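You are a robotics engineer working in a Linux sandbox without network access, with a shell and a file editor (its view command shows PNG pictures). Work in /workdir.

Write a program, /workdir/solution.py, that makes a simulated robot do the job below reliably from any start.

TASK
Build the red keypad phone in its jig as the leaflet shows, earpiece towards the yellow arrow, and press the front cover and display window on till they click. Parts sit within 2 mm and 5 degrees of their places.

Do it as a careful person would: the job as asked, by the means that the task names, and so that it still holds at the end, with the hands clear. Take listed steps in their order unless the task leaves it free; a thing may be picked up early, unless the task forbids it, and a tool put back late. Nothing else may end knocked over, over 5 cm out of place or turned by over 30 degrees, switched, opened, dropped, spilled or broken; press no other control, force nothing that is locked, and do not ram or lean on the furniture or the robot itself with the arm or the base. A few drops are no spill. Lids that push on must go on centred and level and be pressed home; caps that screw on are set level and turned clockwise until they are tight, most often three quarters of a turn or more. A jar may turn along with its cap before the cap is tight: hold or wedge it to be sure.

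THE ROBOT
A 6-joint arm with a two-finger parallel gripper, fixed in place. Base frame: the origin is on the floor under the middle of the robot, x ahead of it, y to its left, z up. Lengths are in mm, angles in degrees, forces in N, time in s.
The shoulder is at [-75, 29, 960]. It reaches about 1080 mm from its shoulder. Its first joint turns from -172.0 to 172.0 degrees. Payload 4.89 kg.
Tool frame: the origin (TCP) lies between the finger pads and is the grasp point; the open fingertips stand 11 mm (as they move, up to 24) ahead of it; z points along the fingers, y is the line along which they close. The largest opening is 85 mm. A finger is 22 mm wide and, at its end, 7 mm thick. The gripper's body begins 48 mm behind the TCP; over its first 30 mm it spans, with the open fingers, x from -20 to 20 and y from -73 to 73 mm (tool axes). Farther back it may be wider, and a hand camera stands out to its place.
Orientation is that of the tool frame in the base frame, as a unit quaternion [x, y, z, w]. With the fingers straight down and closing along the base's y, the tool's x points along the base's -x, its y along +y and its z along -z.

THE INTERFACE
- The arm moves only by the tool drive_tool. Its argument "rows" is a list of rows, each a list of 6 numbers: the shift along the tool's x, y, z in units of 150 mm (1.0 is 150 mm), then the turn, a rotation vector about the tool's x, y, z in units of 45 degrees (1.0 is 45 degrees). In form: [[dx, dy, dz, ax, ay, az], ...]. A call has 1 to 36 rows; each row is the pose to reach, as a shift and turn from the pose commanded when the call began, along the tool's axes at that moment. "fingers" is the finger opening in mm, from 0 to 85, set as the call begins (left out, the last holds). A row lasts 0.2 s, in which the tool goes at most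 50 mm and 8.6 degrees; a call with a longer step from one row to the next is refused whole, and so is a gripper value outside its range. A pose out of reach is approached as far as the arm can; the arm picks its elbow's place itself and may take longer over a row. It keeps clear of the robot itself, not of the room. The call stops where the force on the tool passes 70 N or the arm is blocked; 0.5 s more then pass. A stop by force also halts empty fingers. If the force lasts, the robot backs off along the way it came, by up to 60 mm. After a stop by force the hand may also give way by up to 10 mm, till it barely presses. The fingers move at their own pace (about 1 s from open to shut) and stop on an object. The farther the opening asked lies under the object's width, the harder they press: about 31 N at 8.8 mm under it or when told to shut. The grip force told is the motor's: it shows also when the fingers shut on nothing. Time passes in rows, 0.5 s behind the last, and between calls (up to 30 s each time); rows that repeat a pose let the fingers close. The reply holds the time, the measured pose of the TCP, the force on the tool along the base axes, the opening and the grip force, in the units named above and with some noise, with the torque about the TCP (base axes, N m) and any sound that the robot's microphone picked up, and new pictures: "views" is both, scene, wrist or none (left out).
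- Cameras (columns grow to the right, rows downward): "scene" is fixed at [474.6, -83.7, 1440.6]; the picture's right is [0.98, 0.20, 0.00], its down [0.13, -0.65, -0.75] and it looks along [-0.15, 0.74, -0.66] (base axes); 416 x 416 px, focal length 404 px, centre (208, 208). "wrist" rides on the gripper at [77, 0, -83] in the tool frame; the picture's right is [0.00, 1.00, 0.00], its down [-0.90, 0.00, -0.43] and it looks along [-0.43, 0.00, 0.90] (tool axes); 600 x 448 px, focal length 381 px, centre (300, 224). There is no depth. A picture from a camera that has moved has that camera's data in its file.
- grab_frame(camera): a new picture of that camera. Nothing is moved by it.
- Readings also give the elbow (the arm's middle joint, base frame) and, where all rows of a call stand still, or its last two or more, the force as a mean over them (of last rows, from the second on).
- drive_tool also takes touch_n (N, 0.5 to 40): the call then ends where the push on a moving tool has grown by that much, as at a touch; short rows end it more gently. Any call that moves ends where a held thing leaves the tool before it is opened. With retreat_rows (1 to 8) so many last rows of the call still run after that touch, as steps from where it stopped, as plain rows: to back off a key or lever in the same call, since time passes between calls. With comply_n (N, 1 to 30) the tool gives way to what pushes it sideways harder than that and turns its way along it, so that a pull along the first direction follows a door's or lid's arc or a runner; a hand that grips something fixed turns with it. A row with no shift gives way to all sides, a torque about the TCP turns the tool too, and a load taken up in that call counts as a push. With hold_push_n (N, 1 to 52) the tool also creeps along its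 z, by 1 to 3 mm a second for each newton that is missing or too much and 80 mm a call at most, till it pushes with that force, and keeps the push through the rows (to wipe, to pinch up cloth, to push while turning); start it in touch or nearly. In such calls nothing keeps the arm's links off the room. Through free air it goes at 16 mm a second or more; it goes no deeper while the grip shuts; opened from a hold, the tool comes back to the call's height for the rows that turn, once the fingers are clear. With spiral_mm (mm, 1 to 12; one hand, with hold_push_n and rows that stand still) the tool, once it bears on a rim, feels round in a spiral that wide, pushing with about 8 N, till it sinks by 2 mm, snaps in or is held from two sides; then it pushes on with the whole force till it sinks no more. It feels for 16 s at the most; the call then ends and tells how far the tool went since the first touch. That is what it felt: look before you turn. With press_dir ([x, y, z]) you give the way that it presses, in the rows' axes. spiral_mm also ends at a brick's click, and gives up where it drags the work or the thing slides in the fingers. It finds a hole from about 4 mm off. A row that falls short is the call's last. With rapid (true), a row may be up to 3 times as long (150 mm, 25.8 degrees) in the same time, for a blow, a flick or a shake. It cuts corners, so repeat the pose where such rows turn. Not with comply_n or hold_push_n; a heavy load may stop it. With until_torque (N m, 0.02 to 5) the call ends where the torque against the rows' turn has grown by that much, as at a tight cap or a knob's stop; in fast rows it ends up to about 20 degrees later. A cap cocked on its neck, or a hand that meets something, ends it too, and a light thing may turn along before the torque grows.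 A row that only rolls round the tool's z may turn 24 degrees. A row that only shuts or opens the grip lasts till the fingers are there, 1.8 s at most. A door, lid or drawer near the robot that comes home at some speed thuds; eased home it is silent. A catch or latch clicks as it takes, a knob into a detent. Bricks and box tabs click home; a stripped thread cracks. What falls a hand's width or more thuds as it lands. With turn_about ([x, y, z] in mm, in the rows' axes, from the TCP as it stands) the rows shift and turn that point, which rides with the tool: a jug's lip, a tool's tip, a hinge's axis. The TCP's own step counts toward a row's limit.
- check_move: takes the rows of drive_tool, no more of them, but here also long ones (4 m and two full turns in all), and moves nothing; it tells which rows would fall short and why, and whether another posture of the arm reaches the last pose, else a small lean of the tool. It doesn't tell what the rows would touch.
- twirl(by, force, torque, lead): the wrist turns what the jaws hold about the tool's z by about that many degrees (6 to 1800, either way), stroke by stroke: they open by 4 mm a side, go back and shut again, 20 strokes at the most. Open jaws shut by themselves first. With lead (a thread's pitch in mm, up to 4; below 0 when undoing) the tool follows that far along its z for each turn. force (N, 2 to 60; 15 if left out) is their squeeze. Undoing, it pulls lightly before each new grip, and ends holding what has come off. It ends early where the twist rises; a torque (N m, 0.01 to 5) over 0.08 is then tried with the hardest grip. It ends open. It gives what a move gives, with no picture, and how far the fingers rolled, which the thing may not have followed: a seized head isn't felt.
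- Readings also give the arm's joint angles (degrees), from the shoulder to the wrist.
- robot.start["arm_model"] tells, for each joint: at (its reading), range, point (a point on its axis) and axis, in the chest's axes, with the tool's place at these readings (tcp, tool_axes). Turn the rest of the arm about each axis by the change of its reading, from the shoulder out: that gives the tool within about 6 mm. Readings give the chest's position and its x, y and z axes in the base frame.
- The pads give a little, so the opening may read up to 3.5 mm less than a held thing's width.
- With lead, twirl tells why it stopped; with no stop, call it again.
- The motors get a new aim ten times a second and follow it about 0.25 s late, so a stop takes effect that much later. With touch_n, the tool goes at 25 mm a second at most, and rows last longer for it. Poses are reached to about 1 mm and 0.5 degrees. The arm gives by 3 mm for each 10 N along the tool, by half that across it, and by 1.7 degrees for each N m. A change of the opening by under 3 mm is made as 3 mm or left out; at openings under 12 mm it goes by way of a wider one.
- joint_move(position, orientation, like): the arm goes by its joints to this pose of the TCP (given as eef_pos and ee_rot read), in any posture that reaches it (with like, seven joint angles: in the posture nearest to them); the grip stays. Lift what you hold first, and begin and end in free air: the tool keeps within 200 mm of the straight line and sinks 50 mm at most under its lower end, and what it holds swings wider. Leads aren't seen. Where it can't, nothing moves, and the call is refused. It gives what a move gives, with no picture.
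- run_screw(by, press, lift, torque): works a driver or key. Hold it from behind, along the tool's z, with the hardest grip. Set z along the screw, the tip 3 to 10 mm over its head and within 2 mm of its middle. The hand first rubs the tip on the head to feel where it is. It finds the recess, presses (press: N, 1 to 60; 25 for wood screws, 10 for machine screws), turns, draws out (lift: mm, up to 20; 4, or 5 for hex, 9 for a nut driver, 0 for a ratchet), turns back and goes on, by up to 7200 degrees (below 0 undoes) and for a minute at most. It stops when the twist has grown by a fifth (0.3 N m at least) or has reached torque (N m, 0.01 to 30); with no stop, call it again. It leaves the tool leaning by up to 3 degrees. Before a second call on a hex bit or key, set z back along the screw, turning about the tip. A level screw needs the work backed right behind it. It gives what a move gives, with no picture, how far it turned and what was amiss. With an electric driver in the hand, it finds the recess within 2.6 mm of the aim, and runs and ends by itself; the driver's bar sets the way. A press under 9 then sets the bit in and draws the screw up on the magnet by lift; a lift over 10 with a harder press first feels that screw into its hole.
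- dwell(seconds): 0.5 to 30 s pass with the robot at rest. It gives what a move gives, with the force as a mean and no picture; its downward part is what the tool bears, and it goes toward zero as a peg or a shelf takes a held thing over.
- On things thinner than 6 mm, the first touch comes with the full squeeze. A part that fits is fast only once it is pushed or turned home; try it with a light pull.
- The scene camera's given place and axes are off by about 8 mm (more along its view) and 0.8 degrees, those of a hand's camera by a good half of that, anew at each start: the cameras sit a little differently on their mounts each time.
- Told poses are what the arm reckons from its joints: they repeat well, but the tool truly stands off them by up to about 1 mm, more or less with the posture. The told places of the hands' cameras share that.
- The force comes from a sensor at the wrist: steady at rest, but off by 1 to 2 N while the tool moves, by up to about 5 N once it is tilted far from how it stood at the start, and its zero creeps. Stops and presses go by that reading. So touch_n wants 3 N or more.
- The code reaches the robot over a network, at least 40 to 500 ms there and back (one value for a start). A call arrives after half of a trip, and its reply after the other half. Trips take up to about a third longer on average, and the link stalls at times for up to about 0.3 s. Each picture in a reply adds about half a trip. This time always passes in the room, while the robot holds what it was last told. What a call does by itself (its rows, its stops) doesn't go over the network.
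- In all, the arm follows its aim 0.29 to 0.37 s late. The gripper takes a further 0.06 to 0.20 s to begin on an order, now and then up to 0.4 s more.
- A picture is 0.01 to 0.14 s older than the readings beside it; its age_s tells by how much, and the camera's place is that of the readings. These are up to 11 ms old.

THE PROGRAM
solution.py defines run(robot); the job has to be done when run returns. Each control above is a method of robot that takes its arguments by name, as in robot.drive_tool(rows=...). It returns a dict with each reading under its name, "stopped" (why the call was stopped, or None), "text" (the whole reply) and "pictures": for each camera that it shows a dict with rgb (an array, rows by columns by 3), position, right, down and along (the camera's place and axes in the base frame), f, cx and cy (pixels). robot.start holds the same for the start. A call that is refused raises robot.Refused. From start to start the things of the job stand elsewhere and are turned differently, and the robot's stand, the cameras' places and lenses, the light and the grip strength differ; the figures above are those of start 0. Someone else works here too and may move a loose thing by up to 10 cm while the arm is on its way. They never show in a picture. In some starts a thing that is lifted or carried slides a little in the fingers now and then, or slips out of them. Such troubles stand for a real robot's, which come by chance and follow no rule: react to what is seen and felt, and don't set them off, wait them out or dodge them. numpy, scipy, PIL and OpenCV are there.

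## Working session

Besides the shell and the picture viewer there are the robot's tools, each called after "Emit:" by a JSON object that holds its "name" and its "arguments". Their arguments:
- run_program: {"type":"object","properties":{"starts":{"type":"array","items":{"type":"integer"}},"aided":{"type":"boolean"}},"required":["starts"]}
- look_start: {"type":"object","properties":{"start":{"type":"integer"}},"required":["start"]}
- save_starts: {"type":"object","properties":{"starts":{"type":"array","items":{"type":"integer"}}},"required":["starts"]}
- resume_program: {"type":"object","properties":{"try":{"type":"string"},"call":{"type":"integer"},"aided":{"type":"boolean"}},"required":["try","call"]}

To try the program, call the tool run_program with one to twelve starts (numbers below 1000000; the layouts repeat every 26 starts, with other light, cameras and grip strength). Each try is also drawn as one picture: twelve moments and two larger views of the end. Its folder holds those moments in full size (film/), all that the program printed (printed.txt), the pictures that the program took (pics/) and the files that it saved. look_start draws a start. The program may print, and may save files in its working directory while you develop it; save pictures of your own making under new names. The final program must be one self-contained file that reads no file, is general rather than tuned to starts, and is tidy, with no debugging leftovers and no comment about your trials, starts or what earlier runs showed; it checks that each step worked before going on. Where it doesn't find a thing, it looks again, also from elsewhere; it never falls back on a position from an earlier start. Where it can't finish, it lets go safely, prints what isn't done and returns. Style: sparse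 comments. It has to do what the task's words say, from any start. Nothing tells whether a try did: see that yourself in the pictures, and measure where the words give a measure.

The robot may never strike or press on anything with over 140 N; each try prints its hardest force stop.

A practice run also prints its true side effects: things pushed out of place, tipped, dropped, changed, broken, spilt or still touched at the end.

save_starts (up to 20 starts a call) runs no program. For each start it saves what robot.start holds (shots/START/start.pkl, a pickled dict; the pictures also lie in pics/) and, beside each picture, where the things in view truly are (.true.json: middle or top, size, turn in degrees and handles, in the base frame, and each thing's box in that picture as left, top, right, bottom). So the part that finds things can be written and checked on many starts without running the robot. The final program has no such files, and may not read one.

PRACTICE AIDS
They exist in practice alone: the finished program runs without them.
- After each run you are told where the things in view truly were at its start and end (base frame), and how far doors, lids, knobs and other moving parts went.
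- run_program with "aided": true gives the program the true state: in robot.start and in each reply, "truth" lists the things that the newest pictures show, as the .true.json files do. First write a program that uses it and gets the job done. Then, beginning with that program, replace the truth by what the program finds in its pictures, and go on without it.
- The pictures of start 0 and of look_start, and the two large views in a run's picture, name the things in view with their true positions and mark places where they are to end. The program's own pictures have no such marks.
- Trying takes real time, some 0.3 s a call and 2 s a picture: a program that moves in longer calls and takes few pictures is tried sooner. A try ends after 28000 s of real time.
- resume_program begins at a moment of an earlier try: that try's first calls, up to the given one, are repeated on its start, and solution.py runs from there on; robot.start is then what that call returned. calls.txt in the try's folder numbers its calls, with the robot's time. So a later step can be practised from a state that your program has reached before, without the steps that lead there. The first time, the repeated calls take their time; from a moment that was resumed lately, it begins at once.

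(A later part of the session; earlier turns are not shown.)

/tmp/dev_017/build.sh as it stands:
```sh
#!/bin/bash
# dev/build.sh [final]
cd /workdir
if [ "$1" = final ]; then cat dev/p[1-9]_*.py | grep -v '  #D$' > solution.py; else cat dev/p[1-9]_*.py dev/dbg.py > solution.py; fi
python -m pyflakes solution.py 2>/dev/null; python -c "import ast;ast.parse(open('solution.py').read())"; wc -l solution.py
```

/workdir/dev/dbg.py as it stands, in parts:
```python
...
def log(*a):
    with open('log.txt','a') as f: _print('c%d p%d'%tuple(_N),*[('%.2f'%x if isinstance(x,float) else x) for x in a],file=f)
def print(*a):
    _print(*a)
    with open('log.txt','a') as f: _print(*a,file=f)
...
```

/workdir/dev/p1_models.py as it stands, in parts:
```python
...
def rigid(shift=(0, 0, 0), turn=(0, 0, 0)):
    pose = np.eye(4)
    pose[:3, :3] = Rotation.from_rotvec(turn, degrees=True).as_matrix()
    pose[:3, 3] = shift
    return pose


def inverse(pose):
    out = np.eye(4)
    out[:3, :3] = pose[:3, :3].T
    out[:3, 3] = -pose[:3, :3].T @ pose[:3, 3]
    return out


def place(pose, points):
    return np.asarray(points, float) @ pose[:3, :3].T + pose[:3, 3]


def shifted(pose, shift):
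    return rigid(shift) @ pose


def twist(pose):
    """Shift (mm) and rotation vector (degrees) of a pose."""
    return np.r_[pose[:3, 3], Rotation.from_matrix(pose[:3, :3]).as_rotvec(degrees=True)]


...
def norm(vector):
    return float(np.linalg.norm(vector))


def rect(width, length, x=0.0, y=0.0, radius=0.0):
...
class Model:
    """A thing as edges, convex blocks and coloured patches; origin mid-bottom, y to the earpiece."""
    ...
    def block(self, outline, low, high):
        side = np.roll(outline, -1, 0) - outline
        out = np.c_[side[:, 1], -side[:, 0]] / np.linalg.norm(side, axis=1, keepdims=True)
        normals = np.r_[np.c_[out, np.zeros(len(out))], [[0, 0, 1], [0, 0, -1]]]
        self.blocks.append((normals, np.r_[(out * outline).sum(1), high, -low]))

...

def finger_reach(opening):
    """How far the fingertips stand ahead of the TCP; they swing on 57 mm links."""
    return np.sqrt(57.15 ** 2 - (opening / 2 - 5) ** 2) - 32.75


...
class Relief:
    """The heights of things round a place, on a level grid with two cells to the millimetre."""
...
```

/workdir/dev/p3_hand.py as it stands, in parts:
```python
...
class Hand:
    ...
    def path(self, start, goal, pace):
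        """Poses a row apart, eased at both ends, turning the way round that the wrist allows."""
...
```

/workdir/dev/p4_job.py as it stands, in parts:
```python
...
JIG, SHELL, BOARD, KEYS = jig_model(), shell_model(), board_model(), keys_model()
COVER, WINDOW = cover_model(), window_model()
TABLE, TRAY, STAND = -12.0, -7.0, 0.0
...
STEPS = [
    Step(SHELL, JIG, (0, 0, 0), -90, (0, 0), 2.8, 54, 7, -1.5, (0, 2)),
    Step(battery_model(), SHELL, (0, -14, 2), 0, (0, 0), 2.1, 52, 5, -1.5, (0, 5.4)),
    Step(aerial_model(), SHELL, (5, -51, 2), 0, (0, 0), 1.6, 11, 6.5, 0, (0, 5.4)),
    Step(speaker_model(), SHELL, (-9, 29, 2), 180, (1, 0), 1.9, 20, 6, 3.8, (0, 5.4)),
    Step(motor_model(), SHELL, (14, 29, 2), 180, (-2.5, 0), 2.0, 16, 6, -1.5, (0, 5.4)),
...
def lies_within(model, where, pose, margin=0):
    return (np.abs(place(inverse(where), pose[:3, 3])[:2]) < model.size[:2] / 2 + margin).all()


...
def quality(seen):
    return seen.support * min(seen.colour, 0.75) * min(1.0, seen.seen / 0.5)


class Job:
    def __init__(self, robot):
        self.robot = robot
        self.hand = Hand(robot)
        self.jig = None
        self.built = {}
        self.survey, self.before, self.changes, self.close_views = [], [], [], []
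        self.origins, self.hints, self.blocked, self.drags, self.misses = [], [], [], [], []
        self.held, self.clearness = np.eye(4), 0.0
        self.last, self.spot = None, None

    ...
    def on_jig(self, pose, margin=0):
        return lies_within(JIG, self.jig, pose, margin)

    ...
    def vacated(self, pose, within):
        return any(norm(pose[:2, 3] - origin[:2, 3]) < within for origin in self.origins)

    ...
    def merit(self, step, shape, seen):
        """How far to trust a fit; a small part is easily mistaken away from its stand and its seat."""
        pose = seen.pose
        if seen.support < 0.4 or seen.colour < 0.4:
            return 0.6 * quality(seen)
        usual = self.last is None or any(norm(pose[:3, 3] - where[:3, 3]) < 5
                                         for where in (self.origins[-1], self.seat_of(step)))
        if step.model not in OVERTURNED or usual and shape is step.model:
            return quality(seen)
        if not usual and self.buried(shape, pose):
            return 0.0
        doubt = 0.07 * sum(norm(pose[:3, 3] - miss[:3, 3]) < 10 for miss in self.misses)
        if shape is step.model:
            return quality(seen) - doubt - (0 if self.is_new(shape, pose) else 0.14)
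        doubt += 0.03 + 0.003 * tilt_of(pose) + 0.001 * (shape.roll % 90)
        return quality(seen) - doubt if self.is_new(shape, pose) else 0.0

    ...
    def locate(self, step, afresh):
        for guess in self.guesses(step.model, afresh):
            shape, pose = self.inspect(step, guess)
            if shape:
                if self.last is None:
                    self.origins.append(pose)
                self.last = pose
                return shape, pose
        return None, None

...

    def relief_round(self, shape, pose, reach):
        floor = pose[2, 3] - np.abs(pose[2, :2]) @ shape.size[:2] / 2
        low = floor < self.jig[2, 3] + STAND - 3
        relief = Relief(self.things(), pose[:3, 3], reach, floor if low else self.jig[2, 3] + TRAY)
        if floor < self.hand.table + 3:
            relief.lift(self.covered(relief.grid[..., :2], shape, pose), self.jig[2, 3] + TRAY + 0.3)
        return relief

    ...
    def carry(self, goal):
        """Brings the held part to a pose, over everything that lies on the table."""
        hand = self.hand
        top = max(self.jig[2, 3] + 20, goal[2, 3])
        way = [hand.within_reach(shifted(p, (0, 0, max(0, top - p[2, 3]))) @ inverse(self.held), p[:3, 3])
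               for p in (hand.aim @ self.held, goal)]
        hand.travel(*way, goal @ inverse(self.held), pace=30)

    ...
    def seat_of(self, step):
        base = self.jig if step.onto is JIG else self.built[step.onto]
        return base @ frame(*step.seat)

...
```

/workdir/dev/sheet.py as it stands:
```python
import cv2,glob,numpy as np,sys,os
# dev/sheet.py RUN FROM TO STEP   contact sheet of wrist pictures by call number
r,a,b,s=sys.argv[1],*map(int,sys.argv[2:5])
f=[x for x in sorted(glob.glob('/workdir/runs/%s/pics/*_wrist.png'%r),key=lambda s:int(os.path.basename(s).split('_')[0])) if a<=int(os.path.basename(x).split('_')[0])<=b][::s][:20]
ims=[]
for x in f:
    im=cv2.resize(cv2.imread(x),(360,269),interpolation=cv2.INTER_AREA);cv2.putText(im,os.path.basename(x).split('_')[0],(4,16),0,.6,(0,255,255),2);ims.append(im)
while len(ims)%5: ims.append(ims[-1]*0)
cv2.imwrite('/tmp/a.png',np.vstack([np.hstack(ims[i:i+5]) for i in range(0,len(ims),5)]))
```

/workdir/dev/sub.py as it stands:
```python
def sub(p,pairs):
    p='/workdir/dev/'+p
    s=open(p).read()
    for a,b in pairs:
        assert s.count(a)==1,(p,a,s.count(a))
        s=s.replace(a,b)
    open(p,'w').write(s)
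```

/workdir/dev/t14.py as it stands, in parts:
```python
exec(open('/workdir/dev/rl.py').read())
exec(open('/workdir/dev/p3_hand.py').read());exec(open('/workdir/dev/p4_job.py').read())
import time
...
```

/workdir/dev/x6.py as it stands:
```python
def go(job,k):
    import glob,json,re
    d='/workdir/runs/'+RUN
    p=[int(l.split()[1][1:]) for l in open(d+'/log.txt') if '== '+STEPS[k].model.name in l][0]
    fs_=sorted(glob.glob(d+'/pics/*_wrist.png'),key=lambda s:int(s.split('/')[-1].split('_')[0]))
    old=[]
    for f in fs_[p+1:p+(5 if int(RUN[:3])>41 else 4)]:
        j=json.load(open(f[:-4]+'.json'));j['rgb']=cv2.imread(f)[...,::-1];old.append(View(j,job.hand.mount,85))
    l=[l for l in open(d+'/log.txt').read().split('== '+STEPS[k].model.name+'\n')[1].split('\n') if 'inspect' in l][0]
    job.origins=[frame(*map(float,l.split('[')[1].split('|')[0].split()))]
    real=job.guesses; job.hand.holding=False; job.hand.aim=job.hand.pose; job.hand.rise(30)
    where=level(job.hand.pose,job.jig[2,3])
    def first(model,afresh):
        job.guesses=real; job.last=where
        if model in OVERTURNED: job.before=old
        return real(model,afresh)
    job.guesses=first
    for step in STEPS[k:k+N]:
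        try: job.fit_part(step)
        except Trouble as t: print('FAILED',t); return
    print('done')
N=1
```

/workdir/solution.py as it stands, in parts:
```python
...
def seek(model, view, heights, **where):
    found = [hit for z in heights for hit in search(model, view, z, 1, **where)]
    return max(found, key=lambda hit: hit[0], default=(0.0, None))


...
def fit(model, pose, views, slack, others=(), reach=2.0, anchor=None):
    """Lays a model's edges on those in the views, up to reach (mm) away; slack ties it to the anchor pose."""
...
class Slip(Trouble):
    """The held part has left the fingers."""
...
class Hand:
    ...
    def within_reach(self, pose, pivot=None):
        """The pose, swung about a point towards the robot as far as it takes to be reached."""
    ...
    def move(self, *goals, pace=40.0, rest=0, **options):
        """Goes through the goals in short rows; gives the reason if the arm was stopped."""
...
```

View /tmp/b.png

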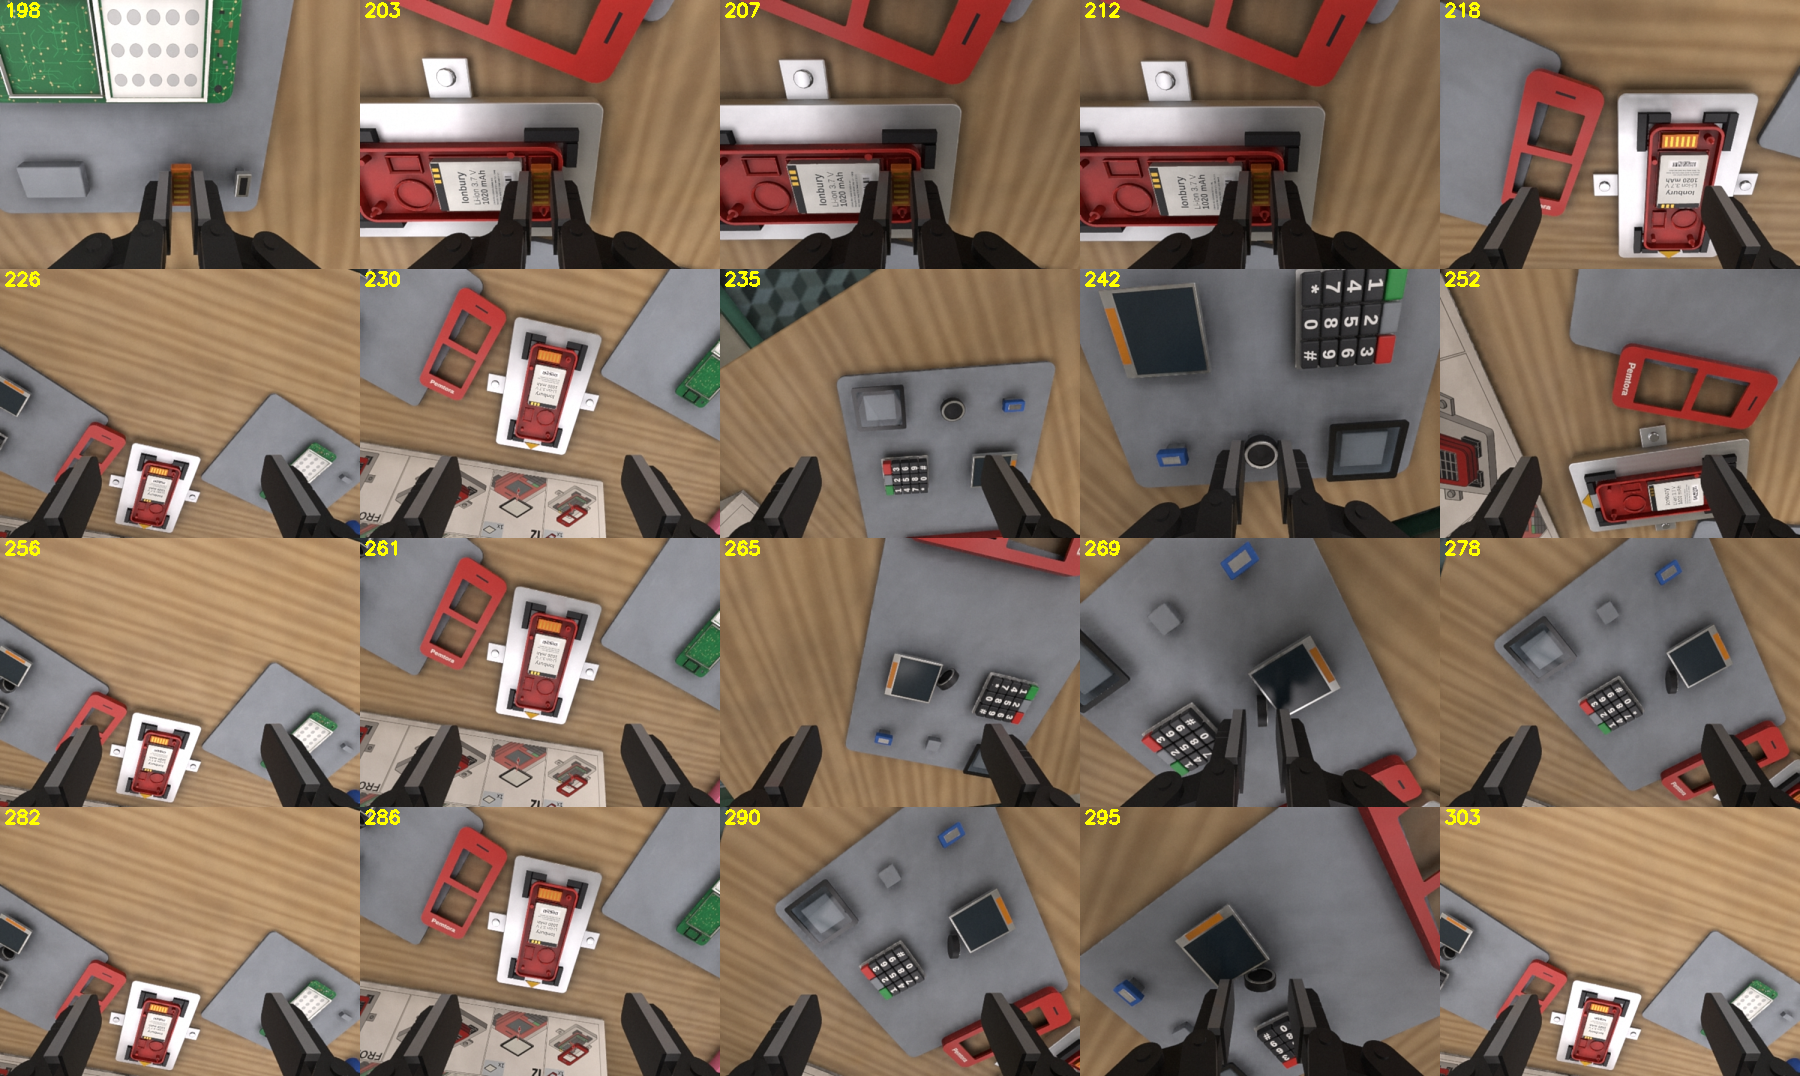

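View /tmp/a.png

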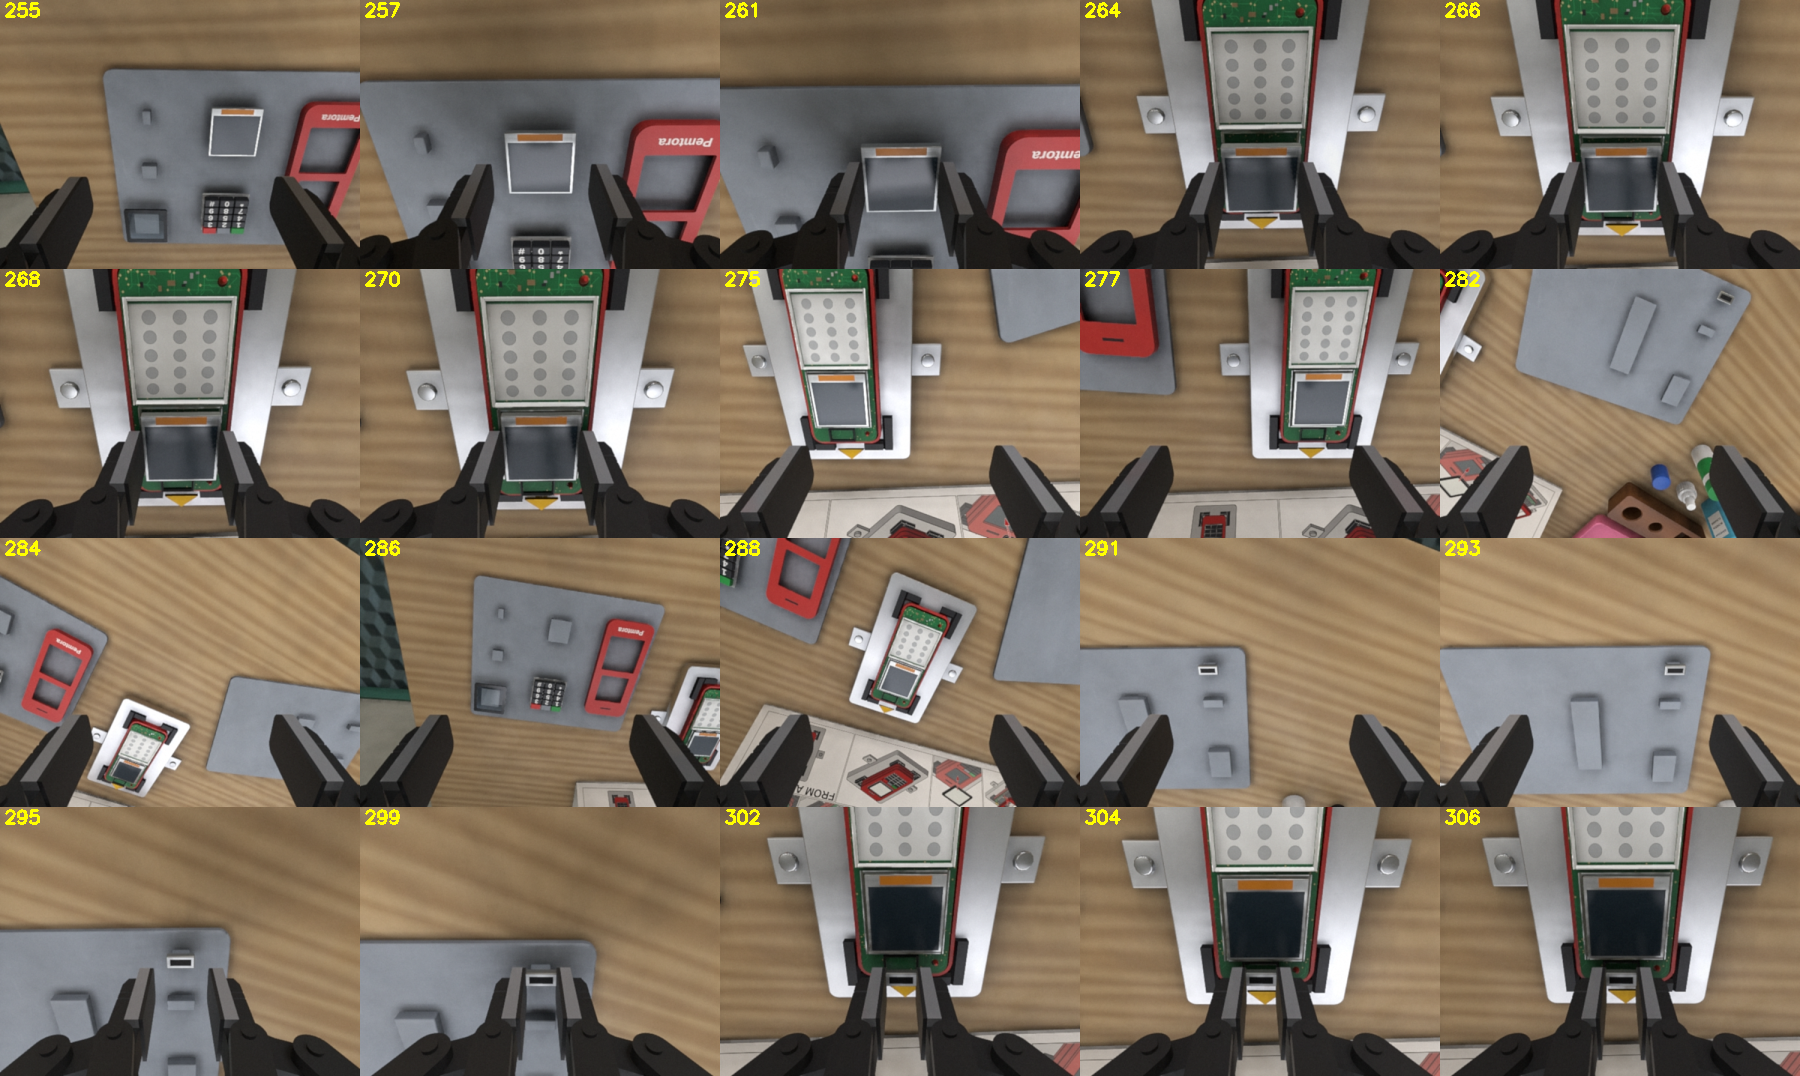

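```bash
cd /workdir; python dev/sheet.py 052_start102 372 470 2; cp /tmp/a.png /tmp/b.png; python - <<'E'
import cv2,glob,os,numpy as np
f=[x for x in sorted(glob.glob('/workdir/runs/052_start101/pics/*_wrist.png')) if 307<=int(os.path.basename(x).split('_')[0])<=318]
print(f);cv2.imwrite('/tmp/a.png',np.hstack([cv2.imread(x) for x in f[-2:]]))
E
```

```text
['/workdir/runs/052_start101/pics/308_wrist.png', '/workdir/runs/052_start101/pics/313_wrist.png', '/workdir/runs/052_start101/pics/315_wrist.png']
```

View /tmp/a.png

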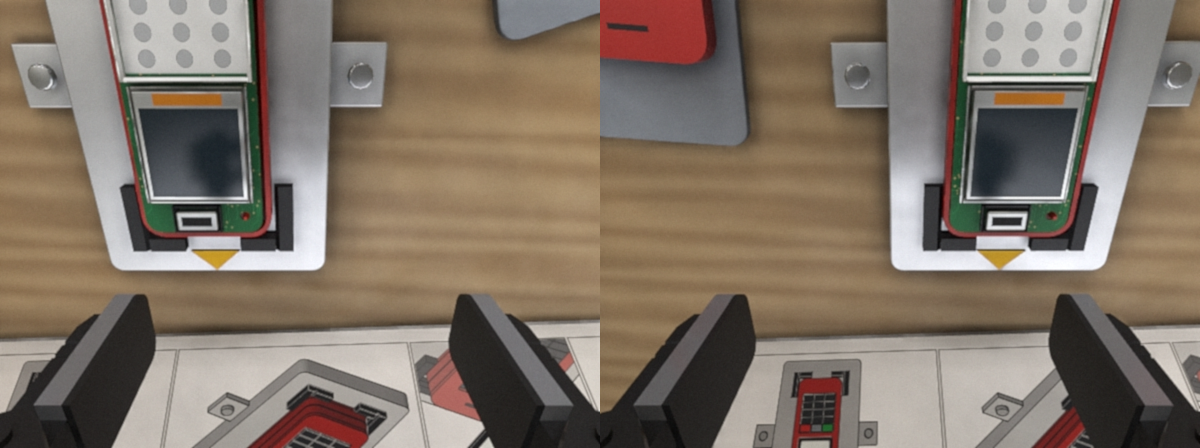

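View /tmp/b.png

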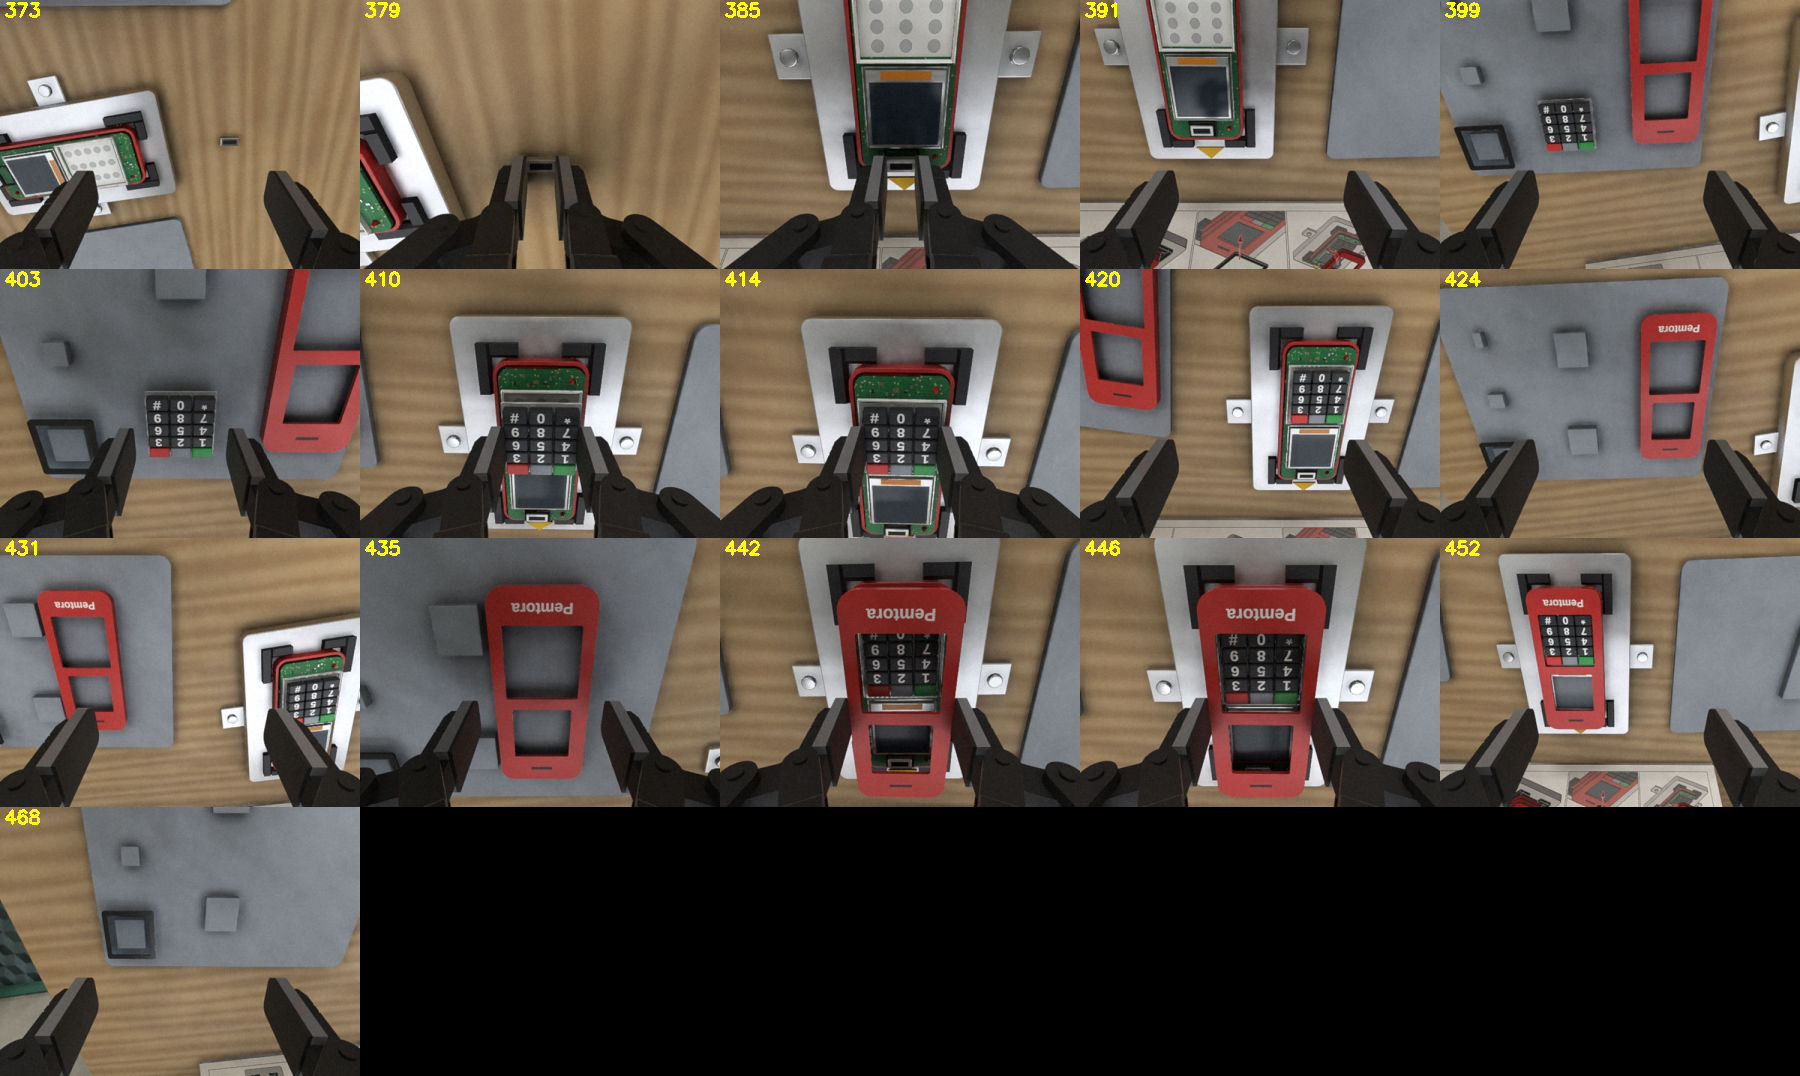

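```bash
cd /workdir; mkdir -p dev/bak6; cp dev/p*.py dev/bak6/; grep -n "origins" dev/p4_job.py dev/x*.py dev/t1[4-9].py | cut -c1-170; cat > /tmp/e.py <<'E'
exec(open('dev/sub.py').read())
sub('p1_models.py',[
("""def finger_reach(""","""def stand_model(part):
    m = Model('stand', part.size)
    m.block(rect(*0.6 * part.size[:2]), -7, 0)
    return m


def finger_reach("""),
])
sub('p4_job.py',[
("""        self.built = {}
""","""        self.built, self.origins = {}, {}
"""),
("self.origins, self.hints, self.blocked, self.drags, self.misses = [], [], [], [], []","self.hints, self.blocked, self.drags, self.misses = [], [], [], []"),
("for origin in self.origins)","for origin in self.origins.values())"),
("""        usual = self.last is None or any(norm(pose[:3, 3] - where[:3, 3]) < 5
                                         for where in (self.origins[-1], self.seat_of(step)))
""","""        seat = self.seat_of(step)
        usual = self.last is None or any(norm(pose[:3, 3] - where[:3, 3]) < 5
                                         for where in (self.origins.get(step.model, seat), seat))
"""),
("self.origins.append(pose)","self.origins[step.model] = pose"),
('''    def relief_round(self, shape, pose, reach):
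''','''    def bystanders(self, shape, pose):
        """The emptied stands, and the parts still to be fitted that the close views show near a part."""
        found = [(stand_model(model), at) for model, at in self.origins.items() if model not in (SHELL, COVER)]
        for model in (step.model for step in STEPS if step.model not in self.built and step.model.name != shape.name):
            radius = (model.size.max() + shape.size.max()) / 2 + 35
            _, guess = seek(model, self.close_views[0], self.jig[2, 3] + np.array((TRAY, STAND)),
                            around=pose[:3, 3], radius=radius)
            if guess is not None and not lies_within(shape, pose, guess, 2):
                seen = fit(model, guess, self.close_views, (30, 30, 4, 2, 2, 30), [(shape, pose)], 4)
                log('    by', model.name, place(inverse(self.jig), seen.pose[:3, 3]), quality(seen))  #D
                found += [(model, seen.pose)] if quality(seen) > 0.3 else []
        return found

    def relief_round(self, shape, pose, reach):
        things = self.things() + (self.bystanders(shape, pose) if self.blocked and not self.on_jig(pose) else [])
'''),
("Relief(self.things(), pose[:3, 3], reach,","Relief(things, pose[:3, 3], reach,"),
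])
E
python /tmp/e.py; sed -i 's/job.origins=\[frame(\(.*\))\]$/job.origins={STEPS[k].model:frame(\1)}/' dev/x6.py; grep -n origins dev/x6.py
cat > dev/x7.py <<'E'
_put = Job.put_in
_R = {}
def put(self, step):
    if 'rng' not in _R: _R['rng'] = np.random.default_rng(int(self.robot.start['pictures']['scene']['rgb'].astype(np.int64).sum()))
    rng = _R['rng']
    if step.model.name in _R or rng.random() > CHANCE.get(step.model.name, 0.45):
        _R[step.model.name] = 1
        return _put(self, step)
    _R[step.model.name] = 1
    hand = self.hand
    seat, now = self.seat_of(step), hand.pose @ self.held
    way = (seat - now)[:3, 3] * (1, 1, 0)
    d = min(rng.uniform(0, 25) if rng.random() < 0.35 else rng.uniform(25, 130), norm(way))
    goal = shifted(now, way / max(norm(way), 1) * d + np.r_[rng.uniform(-6, 6, 2), 0])
    goal[2, 3] = self.jig[2, 3] + 22
    t = 500 / step.model.size.max()
    goal = goal @ rigid(turn=(*rng.uniform(-1, 1, 2) * min(t, 20), rng.uniform(-25, 25)))
    goal = hand.within_reach(goal @ inverse(self.held), goal[:3, 3]) @ self.held
    log('  DROP', twist(inverse(self.jig) @ goal))
    self.carry(goal)
    hand.holding = False
    hand.move(hand.aim, rest=1, fingers=hand.opening + 4)
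    raise Slip('it slipped on purpose')
Job.put_in = put
CHANCE = {'aerial block': .8, 'loudspeaker': .8, 'shaker motor': .8, 'earpiece': .6, 'back shell': .3}
E
dev/build.sh; cat dev/x7.py >> solution.py; python -c "exec(open('solution.py').read())"; grep -v '#D' dev/p4_job.py | awk 'length>120'
```

```text
dev/p4_job.py:79:        self.origins, self.hints, self.blocked, self.drags, self.misses = [], [], [], [], []
dev/p4_job.py:215:        return any(norm(pose[:2, 3] - origin[:2, 3]) < within for origin in self.origins)
dev/p4_job.py:284:                                         for where in (self.origins[-1], self.seat_of(step)))
dev/p4_job.py:358:                    self.origins.append(pose)
dev/x6.py:10:    job.origins=[frame(*map(float,l.split('[')[1].split('|')[0].split()))]
dev/t19.py:24:    job.origins=[frame(*first[:3])];job.last=job.jig;job.traces()
10:    job.origins={STEPS[k].model:frame(*map(float,l.split('[')[1].split('|')[0].split()))}
1676 solution.py
```

Emit:
{"name": "run_program", "arguments": {"starts": [60,62,64,66,68,70]}}

```text
start 60: the program ran to its end; ended at 1520 s after 661 calls; force stops 0; side effects: none; picture: runs/053_start60/film.png
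truly, at the start (base frame, mm): red back shell middle [370.0, 704.0, 750.0], turned 137.0 degrees; small white battery middle [322.0, 931.0, 755.0], turned -48.0 degrees; round loudspeaker middle [741.0, 501.0, 755.0], turned -48.0 degrees; orange aerial block middle [266.0, 880.0, 755.0], turned -48.0 degrees; blue shaker motor middle [704.0, 468.0, 755.0], turned -48.0 degrees; long green circuit board middle [341.0, 850.0, 754.0], turned -48.0 degrees; small display middle [666.0, 526.0, 754.0], turned -48.0 degrees; silver earpiece middle [241.0, 857.0, 754.0], turned -48.0 degrees; rubber key mat middle [728.0, 581.0, 756.0], turned -48.0 degrees; red front cover middle [619.0, 614.0, 749.0], turned -30.0 degrees; display window middle [789.0, 537.0, 754.0], turned -48.0 degrees; right phone parts board middle [695.0, 561.0, 746.0], turned -48.0 degrees
truly, at the end (base frame, mm): red back shell middle [538.0, 736.0, 758.0], turned -45.0 degrees; long green circuit board middle [538.0, 735.0, 762.0], turned -45.0 degrees; small display middle [555.0, 752.0, 764.0], turned -45.0 degrees; rubber key mat middle [521.0, 719.0, 766.0], turned -45.0 degrees; red front cover middle [538.0, 736.0, 764.0], turned -45.0 degrees; display window middle [554.0, 752.0, 769.0], turned -45.0 degrees; keypad phone leaflet middle [767.0, 809.0, 873.0], turned -42.0 degrees; left phone parts board middle [347.0, 844.0, 746.0], turned -48.0 degrees; right phone parts board middle [695.0, 561.0, 746.0], turned -48.0 degrees; blue pump cap middle [283.0, 987.0, 753.0], turned -45.0 degrees; green swab tube middle [221.0, 960.0, 777.0], turned -45.0 degrees
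battery: it slipped on purpose
aerial block: it slipped on purpose
loudspeaker: it slipped on purpose
circuit board: it slipped on purpose
earpiece: it slipped on purpose
key mat: it slipped on purpose
front cover: it slipped on purpose
The phone is built.

start 62: the program ran to its end; ended at 1171 s after 563 calls; force stops 0; side effects: none; picture: runs/053_start62/film.png
truly, at the start (base frame, mm): red back shell middle [384.0, 394.0, 746.0], turned -31.0 degrees; small white battery middle [222.0, 790.0, 755.0], turned -34.0 degrees; round loudspeaker middle [620.0, 433.0, 755.0], turned -45.0 degrees; orange aerial block middle [180.0, 728.0, 755.0], turned -34.0 degrees; blue shaker motor middle [585.0, 398.0, 755.0], turned -45.0 degrees; long green circuit board middle [260.0, 716.0, 754.0], turned -34.0 degrees; small display middle [544.0, 453.0, 754.0], turned -45.0 degrees; silver earpiece middle [160.0, 699.0, 754.0], turned -34.0 degrees; rubber key mat middle [602.0, 512.0, 756.0], turned -45.0 degrees; red front cover middle [501.0, 536.0, 749.0], turned 145.0 degrees; display window middle [666.0, 472.0, 754.0], turned -45.0 degrees; right phone parts board middle [571.0, 490.0, 746.0], turned -45.0 degrees
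truly, at the end (base frame, mm): red back shell middle [431.0, 630.0, 758.0], turned -45.0 degrees; long green circuit board middle [431.0, 630.0, 762.0], turned -45.0 degrees; small display middle [447.0, 647.0, 764.0], turned -45.0 degrees; rubber key mat middle [414.0, 613.0, 766.0], turned -45.0 degrees; red front cover middle [431.0, 630.0, 764.0], turned -45.0 degrees; display window middle [448.0, 646.0, 769.0], turned -45.0 degrees; keypad phone leaflet middle [620.0, 788.0, 873.0], turned -50.0 degrees; left phone parts board middle [266.0, 712.0, 746.0], turned -34.0 degrees; right phone parts board middle [571.0, 490.0, 746.0], turned -45.0 degrees; blue pump cap middle [177.0, 881.0, 753.0], turned -45.0 degrees; green swab tube middle [115.0, 853.0, 777.0], turned -45.0 degrees; white spray pump middle [137.0, 921.0, 758.0], turned -45.0 degrees
back shell: it slipped on purpose
back shell: it slipped out of the fingers
aerial block: it slipped on purpose
loudspeaker: it slipped on purpose
shaker motor: it slipped on purpose
shaker motor: it slipped out of the fingers
display window: it slipped on purpose
display window: something is in the way of the fingers
The phone is built.

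start 64: the program ran to its end; ended at 933 s after 511 calls; force stops 0; side effects: none; picture: runs/053_start64/film.png
truly, at the start (base frame, mm): red back shell middle [361.0, 630.0, 746.0], turned 61.0 degrees; small white battery middle [184.0, 921.0, 755.0], turned -29.0 degrees; round loudspeaker middle [620.0, 586.0, 755.0], turned -43.0 degrees; orange aerial block middle [148.0, 855.0, 755.0], turned -29.0 degrees; blue shaker motor middle [586.0, 550.0, 755.0], turned -43.0 degrees; long green circuit board middle [229.0, 850.0, 754.0], turned -29.0 degrees; small display middle [542.0, 603.0, 754.0], turned -43.0 degrees; silver earpiece middle [131.0, 824.0, 754.0], turned -29.0 degrees; rubber key mat middle [599.0, 664.0, 756.0], turned -43.0 degrees; red front cover middle [511.0, 686.0, 749.0], turned -43.0 degrees; display window middle [664.0, 627.0, 754.0], turned -43.0 degrees
truly, at the end (base frame, mm): long green circuit board middle [431.0, 772.0, 762.0], turned -45.0 degrees; small display middle [447.0, 789.0, 764.0], turned -45.0 degrees; rubber key mat middle [414.0, 755.0, 766.0], turned -45.0 degrees; red front cover middle [431.0, 771.0, 764.0], turned -45.0 degrees; display window middle [448.0, 788.0, 769.0], turned -45.0 degrees; keypad phone leaflet middle [608.0, 967.0, 873.0], turned -57.0 degrees; right phone parts board middle [568.0, 641.0, 746.0], turned -43.0 degrees; left phone parts board middle [235.0, 847.0, 746.0], turned -29.0 degrees; blue pump cap middle [177.0, 1022.0, 753.0], turned -45.0 degrees; green swab tube middle [115.0, 995.0, 777.0], turned -45.0 degrees; white spray pump middle [137.0, 1062.0, 758.0], turned -45.0 degrees
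back shell: it slipped on purpose
loudspeaker: it slipped on purpose
shaker motor: it slipped on purpose
display window: it slipped on purpose
display window: something is in the way of the fingers
display window: it slipped out of the fingers
The phone is built.

start 66: the program ran to its end; ended at 1106 s after 522 calls; force stops 0; side effects: none; picture: runs/053_start66/film.png
truly, at the start (base frame, mm): red back shell middle [111.0, 741.0, 746.0], turned -137.0 degrees; small white battery middle [301.0, 954.0, 755.0], turned -43.0 degrees; round loudspeaker middle [661.0, 510.0, 755.0], turned -27.0 degrees; orange aerial block middle [250.0, 899.0, 755.0], turned -43.0 degrees; blue shaker motor middle [638.0, 466.0, 755.0], turned -27.0 degrees; long green circuit board middle [327.0, 874.0, 754.0], turned -43.0 degrees; small display middle [582.0, 506.0, 754.0], turned -27.0 degrees; rubber key mat middle [620.0, 580.0, 756.0], turned -27.0 degrees; red front cover middle [530.0, 578.0, 749.0], turned -27.0 degrees; display window middle [693.0, 561.0, 754.0], turned -27.0 degrees; right phone parts board middle [596.0, 549.0, 746.0], turned -27.0 degrees
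truly, at the end (base frame, mm): red back shell middle [529.0, 698.0, 753.0], turned -45.0 degrees; small white battery middle [519.0, 688.0, 751.0], turned -45.0 degrees; orange aerial block middle [496.0, 658.0, 750.0], turned -45.0 degrees; long green circuit board middle [407.0, 785.0, 748.0], turned -46.0 degrees; small display middle [582.0, 506.0, 754.0], turned -27.0 degrees; rubber key mat middle [620.0, 580.0, 756.0], turned -27.0 degrees; red front cover middle [530.0, 578.0, 749.0], turned -27.0 degrees; right phone parts board middle [596.0, 549.0, 746.0], turned -27.0 degrees; keypad phone leaflet middle [638.0, 875.0, 873.0], turned -48.0 degrees; left phone parts board middle [332.0, 870.0, 746.0], turned -43.0 degrees
back shell: it slipped on purpose
battery: it slipped on purpose
aerial block: it slipped on purpose
aerial block: something is in the way of the fingers
aerial block: something is in the way of the fingers
aerial block: something is in the way of the fingers
aerial block: something is in the way of the fingers
aerial block: something is in the way of the fingers
aerial block: something is in the way of the fingers
aerial block: something is in the way of the fingers
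aerial block: something is in the way of the fingers
aerial block: something is in the way of the fingers
aerial block: something is in the way of the fingers
aerial block: something is in the way of the fingers
aerial block: something is in the way of the fingers
aerial block: something is in the way of the fingers
aerial block: something is in the way of the fingers
aerial block: something is in the way of the fingers
Stopped: the aerial block could not be fitted. Not fitted: aerial block, loudspeaker, shaker motor, circuit board, display, earpiece, key mat, front cover, display window.

start 68: the program ran to its end; ended at 1314 s after 673 calls; force stops 0; side effects: none; picture: runs/053_start68/film.png
truly, at the start (base frame, mm): red back shell middle [224.0, 753.0, 746.0], turned 36.0 degrees; small white battery middle [348.0, 930.0, 755.0], turned -48.0 degrees; orange aerial block middle [293.0, 880.0, 755.0], turned -48.0 degrees; blue shaker motor middle [652.0, 460.0, 755.0], turned -46.0 degrees; long green circuit board middle [368.0, 849.0, 754.0], turned -48.0 degrees; small display middle [612.0, 516.0, 754.0], turned -46.0 degrees; rubber key mat middle [671.0, 574.0, 756.0], turned -46.0 degrees; red front cover middle [585.0, 600.0, 749.0], turned -46.0 degrees; display window middle [734.0, 533.0, 754.0], turned -46.0 degrees
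truly, at the end (base frame, mm): red back shell middle [502.0, 701.0, 758.0], turned -45.0 degrees; long green circuit board middle [502.0, 700.0, 762.0], turned -45.0 degrees; small display middle [518.0, 716.0, 764.0], turned -45.0 degrees; rubber key mat middle [485.0, 684.0, 766.0], turned -45.0 degrees; red front cover middle [502.0, 701.0, 764.0], turned -44.0 degrees; display window middle [518.0, 718.0, 769.0], turned -44.0 degrees; keypad phone leaflet middle [644.0, 917.0, 873.0], turned -36.0 degrees; left phone parts board middle [372.0, 844.0, 746.0], turned -48.0 degrees; right phone parts board middle [639.0, 552.0, 746.0], turned -46.0 degrees; blue pump cap middle [247.0, 952.0, 753.0], turned -45.0 degrees; green swab tube middle [186.0, 924.0, 777.0], turned -45.0 degrees; white spray pump middle [208.0, 991.0, 758.0], turned -45.0 degrees
back shell: it slipped out of the fingers
aerial block: it slipped on purpose
loudspeaker: it slipped on purpose
shaker motor: it slipped on purpose
shaker motor: it slipped out of the fingers
circuit board: it slipped on purpose
display: it slipped on purpose
earpiece: it slipped out of the fingers
key mat: it slipped on purpose
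front cover: it is no longer where it was seen
The phone is built.

start 70: the program ran to its end; ended at 1270 s after 606 calls; force stops 0; side effects: none; picture: runs/053_start70/film.png
truly, at the start (base frame, mm): red back shell middle [384.0, 577.0, 746.0], turned -125.0 degrees; small white battery middle [316.0, 920.0, 755.0], turned -43.0 degrees; round loudspeaker middle [698.0, 460.0, 755.0], turned -42.0 degrees; orange aerial block middle [265.0, 865.0, 755.0], turned -43.0 degrees; blue shaker motor middle [664.0, 423.0, 755.0], turned -42.0 degrees; long green circuit board middle [343.0, 841.0, 754.0], turned -43.0 degrees; small display middle [620.0, 476.0, 754.0], turned -42.0 degrees; rubber key mat middle [676.0, 537.0, 756.0], turned -42.0 degrees; red front cover middle [589.0, 559.0, 749.0], turned -42.0 degrees; display window middle [742.0, 501.0, 754.0], turned -42.0 degrees; right phone parts board middle [645.0, 514.0, 746.0], turned -42.0 degrees
truly, at the end (base frame, mm): red back shell middle [502.0, 700.0, 758.0], turned -45.0 degrees; long green circuit board middle [502.0, 700.0, 762.0], turned -45.0 degrees; small display middle [519.0, 716.0, 764.0], turned -45.0 degrees; rubber key mat middle [485.0, 683.0, 766.0], turned -45.0 degrees; red front cover middle [502.0, 700.0, 764.0], turned -45.0 degrees; display window middle [518.0, 717.0, 769.0], turned -45.0 degrees; keypad phone leaflet middle [646.0, 885.0, 873.0], turned -38.0 degrees; left phone parts board middle [344.0, 835.0, 746.0], turned -43.0 degrees; right phone parts board middle [645.0, 514.0, 746.0], turned -42.0 degrees; blue pump cap middle [247.0, 952.0, 753.0], turned -45.0 degrees; green swab tube middle [186.0, 924.0, 777.0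], turned -45.0 degrees; white spray pump middle [208.0, 991.0, 758.0], turned -45.0 degrees
back shell: it slipped out of the fingers
battery: it slipped out of the fingers
battery: it slipped on purpose
aerial block: it slipped on purpose
shaker motor: it slipped on purpose
circuit board: it slipped on purpose
front cover: it slipped on purpose
The phone is built.
```

```bash
cd /workdir; ls runs | tail -20; ls runs/053_start66; wc -l runs/053_start66/log.txt; wc -l dev/p*.py
```

```text
050_start52
051_start41
052_start100
052_start101
052_start102
052_start103
052_start104
052_start105
052_start106
052_start107
052_start108
052_start109
052_start110
052_start111
053_start60
053_start62
053_start64
053_start66
053_start68
053_start70
calls.txt
film
film.png
log.txt
pics
printed.txt
solution.py
state0.pkl
state1.pkl
state2.pkl
widths.pkl
344 runs/053_start66/log.txt
  410 dev/p1_models.py
  270 dev/p2_vision.py
  161 dev/p3_hand.py
  789 dev/p4_job.py
 1630 total
```

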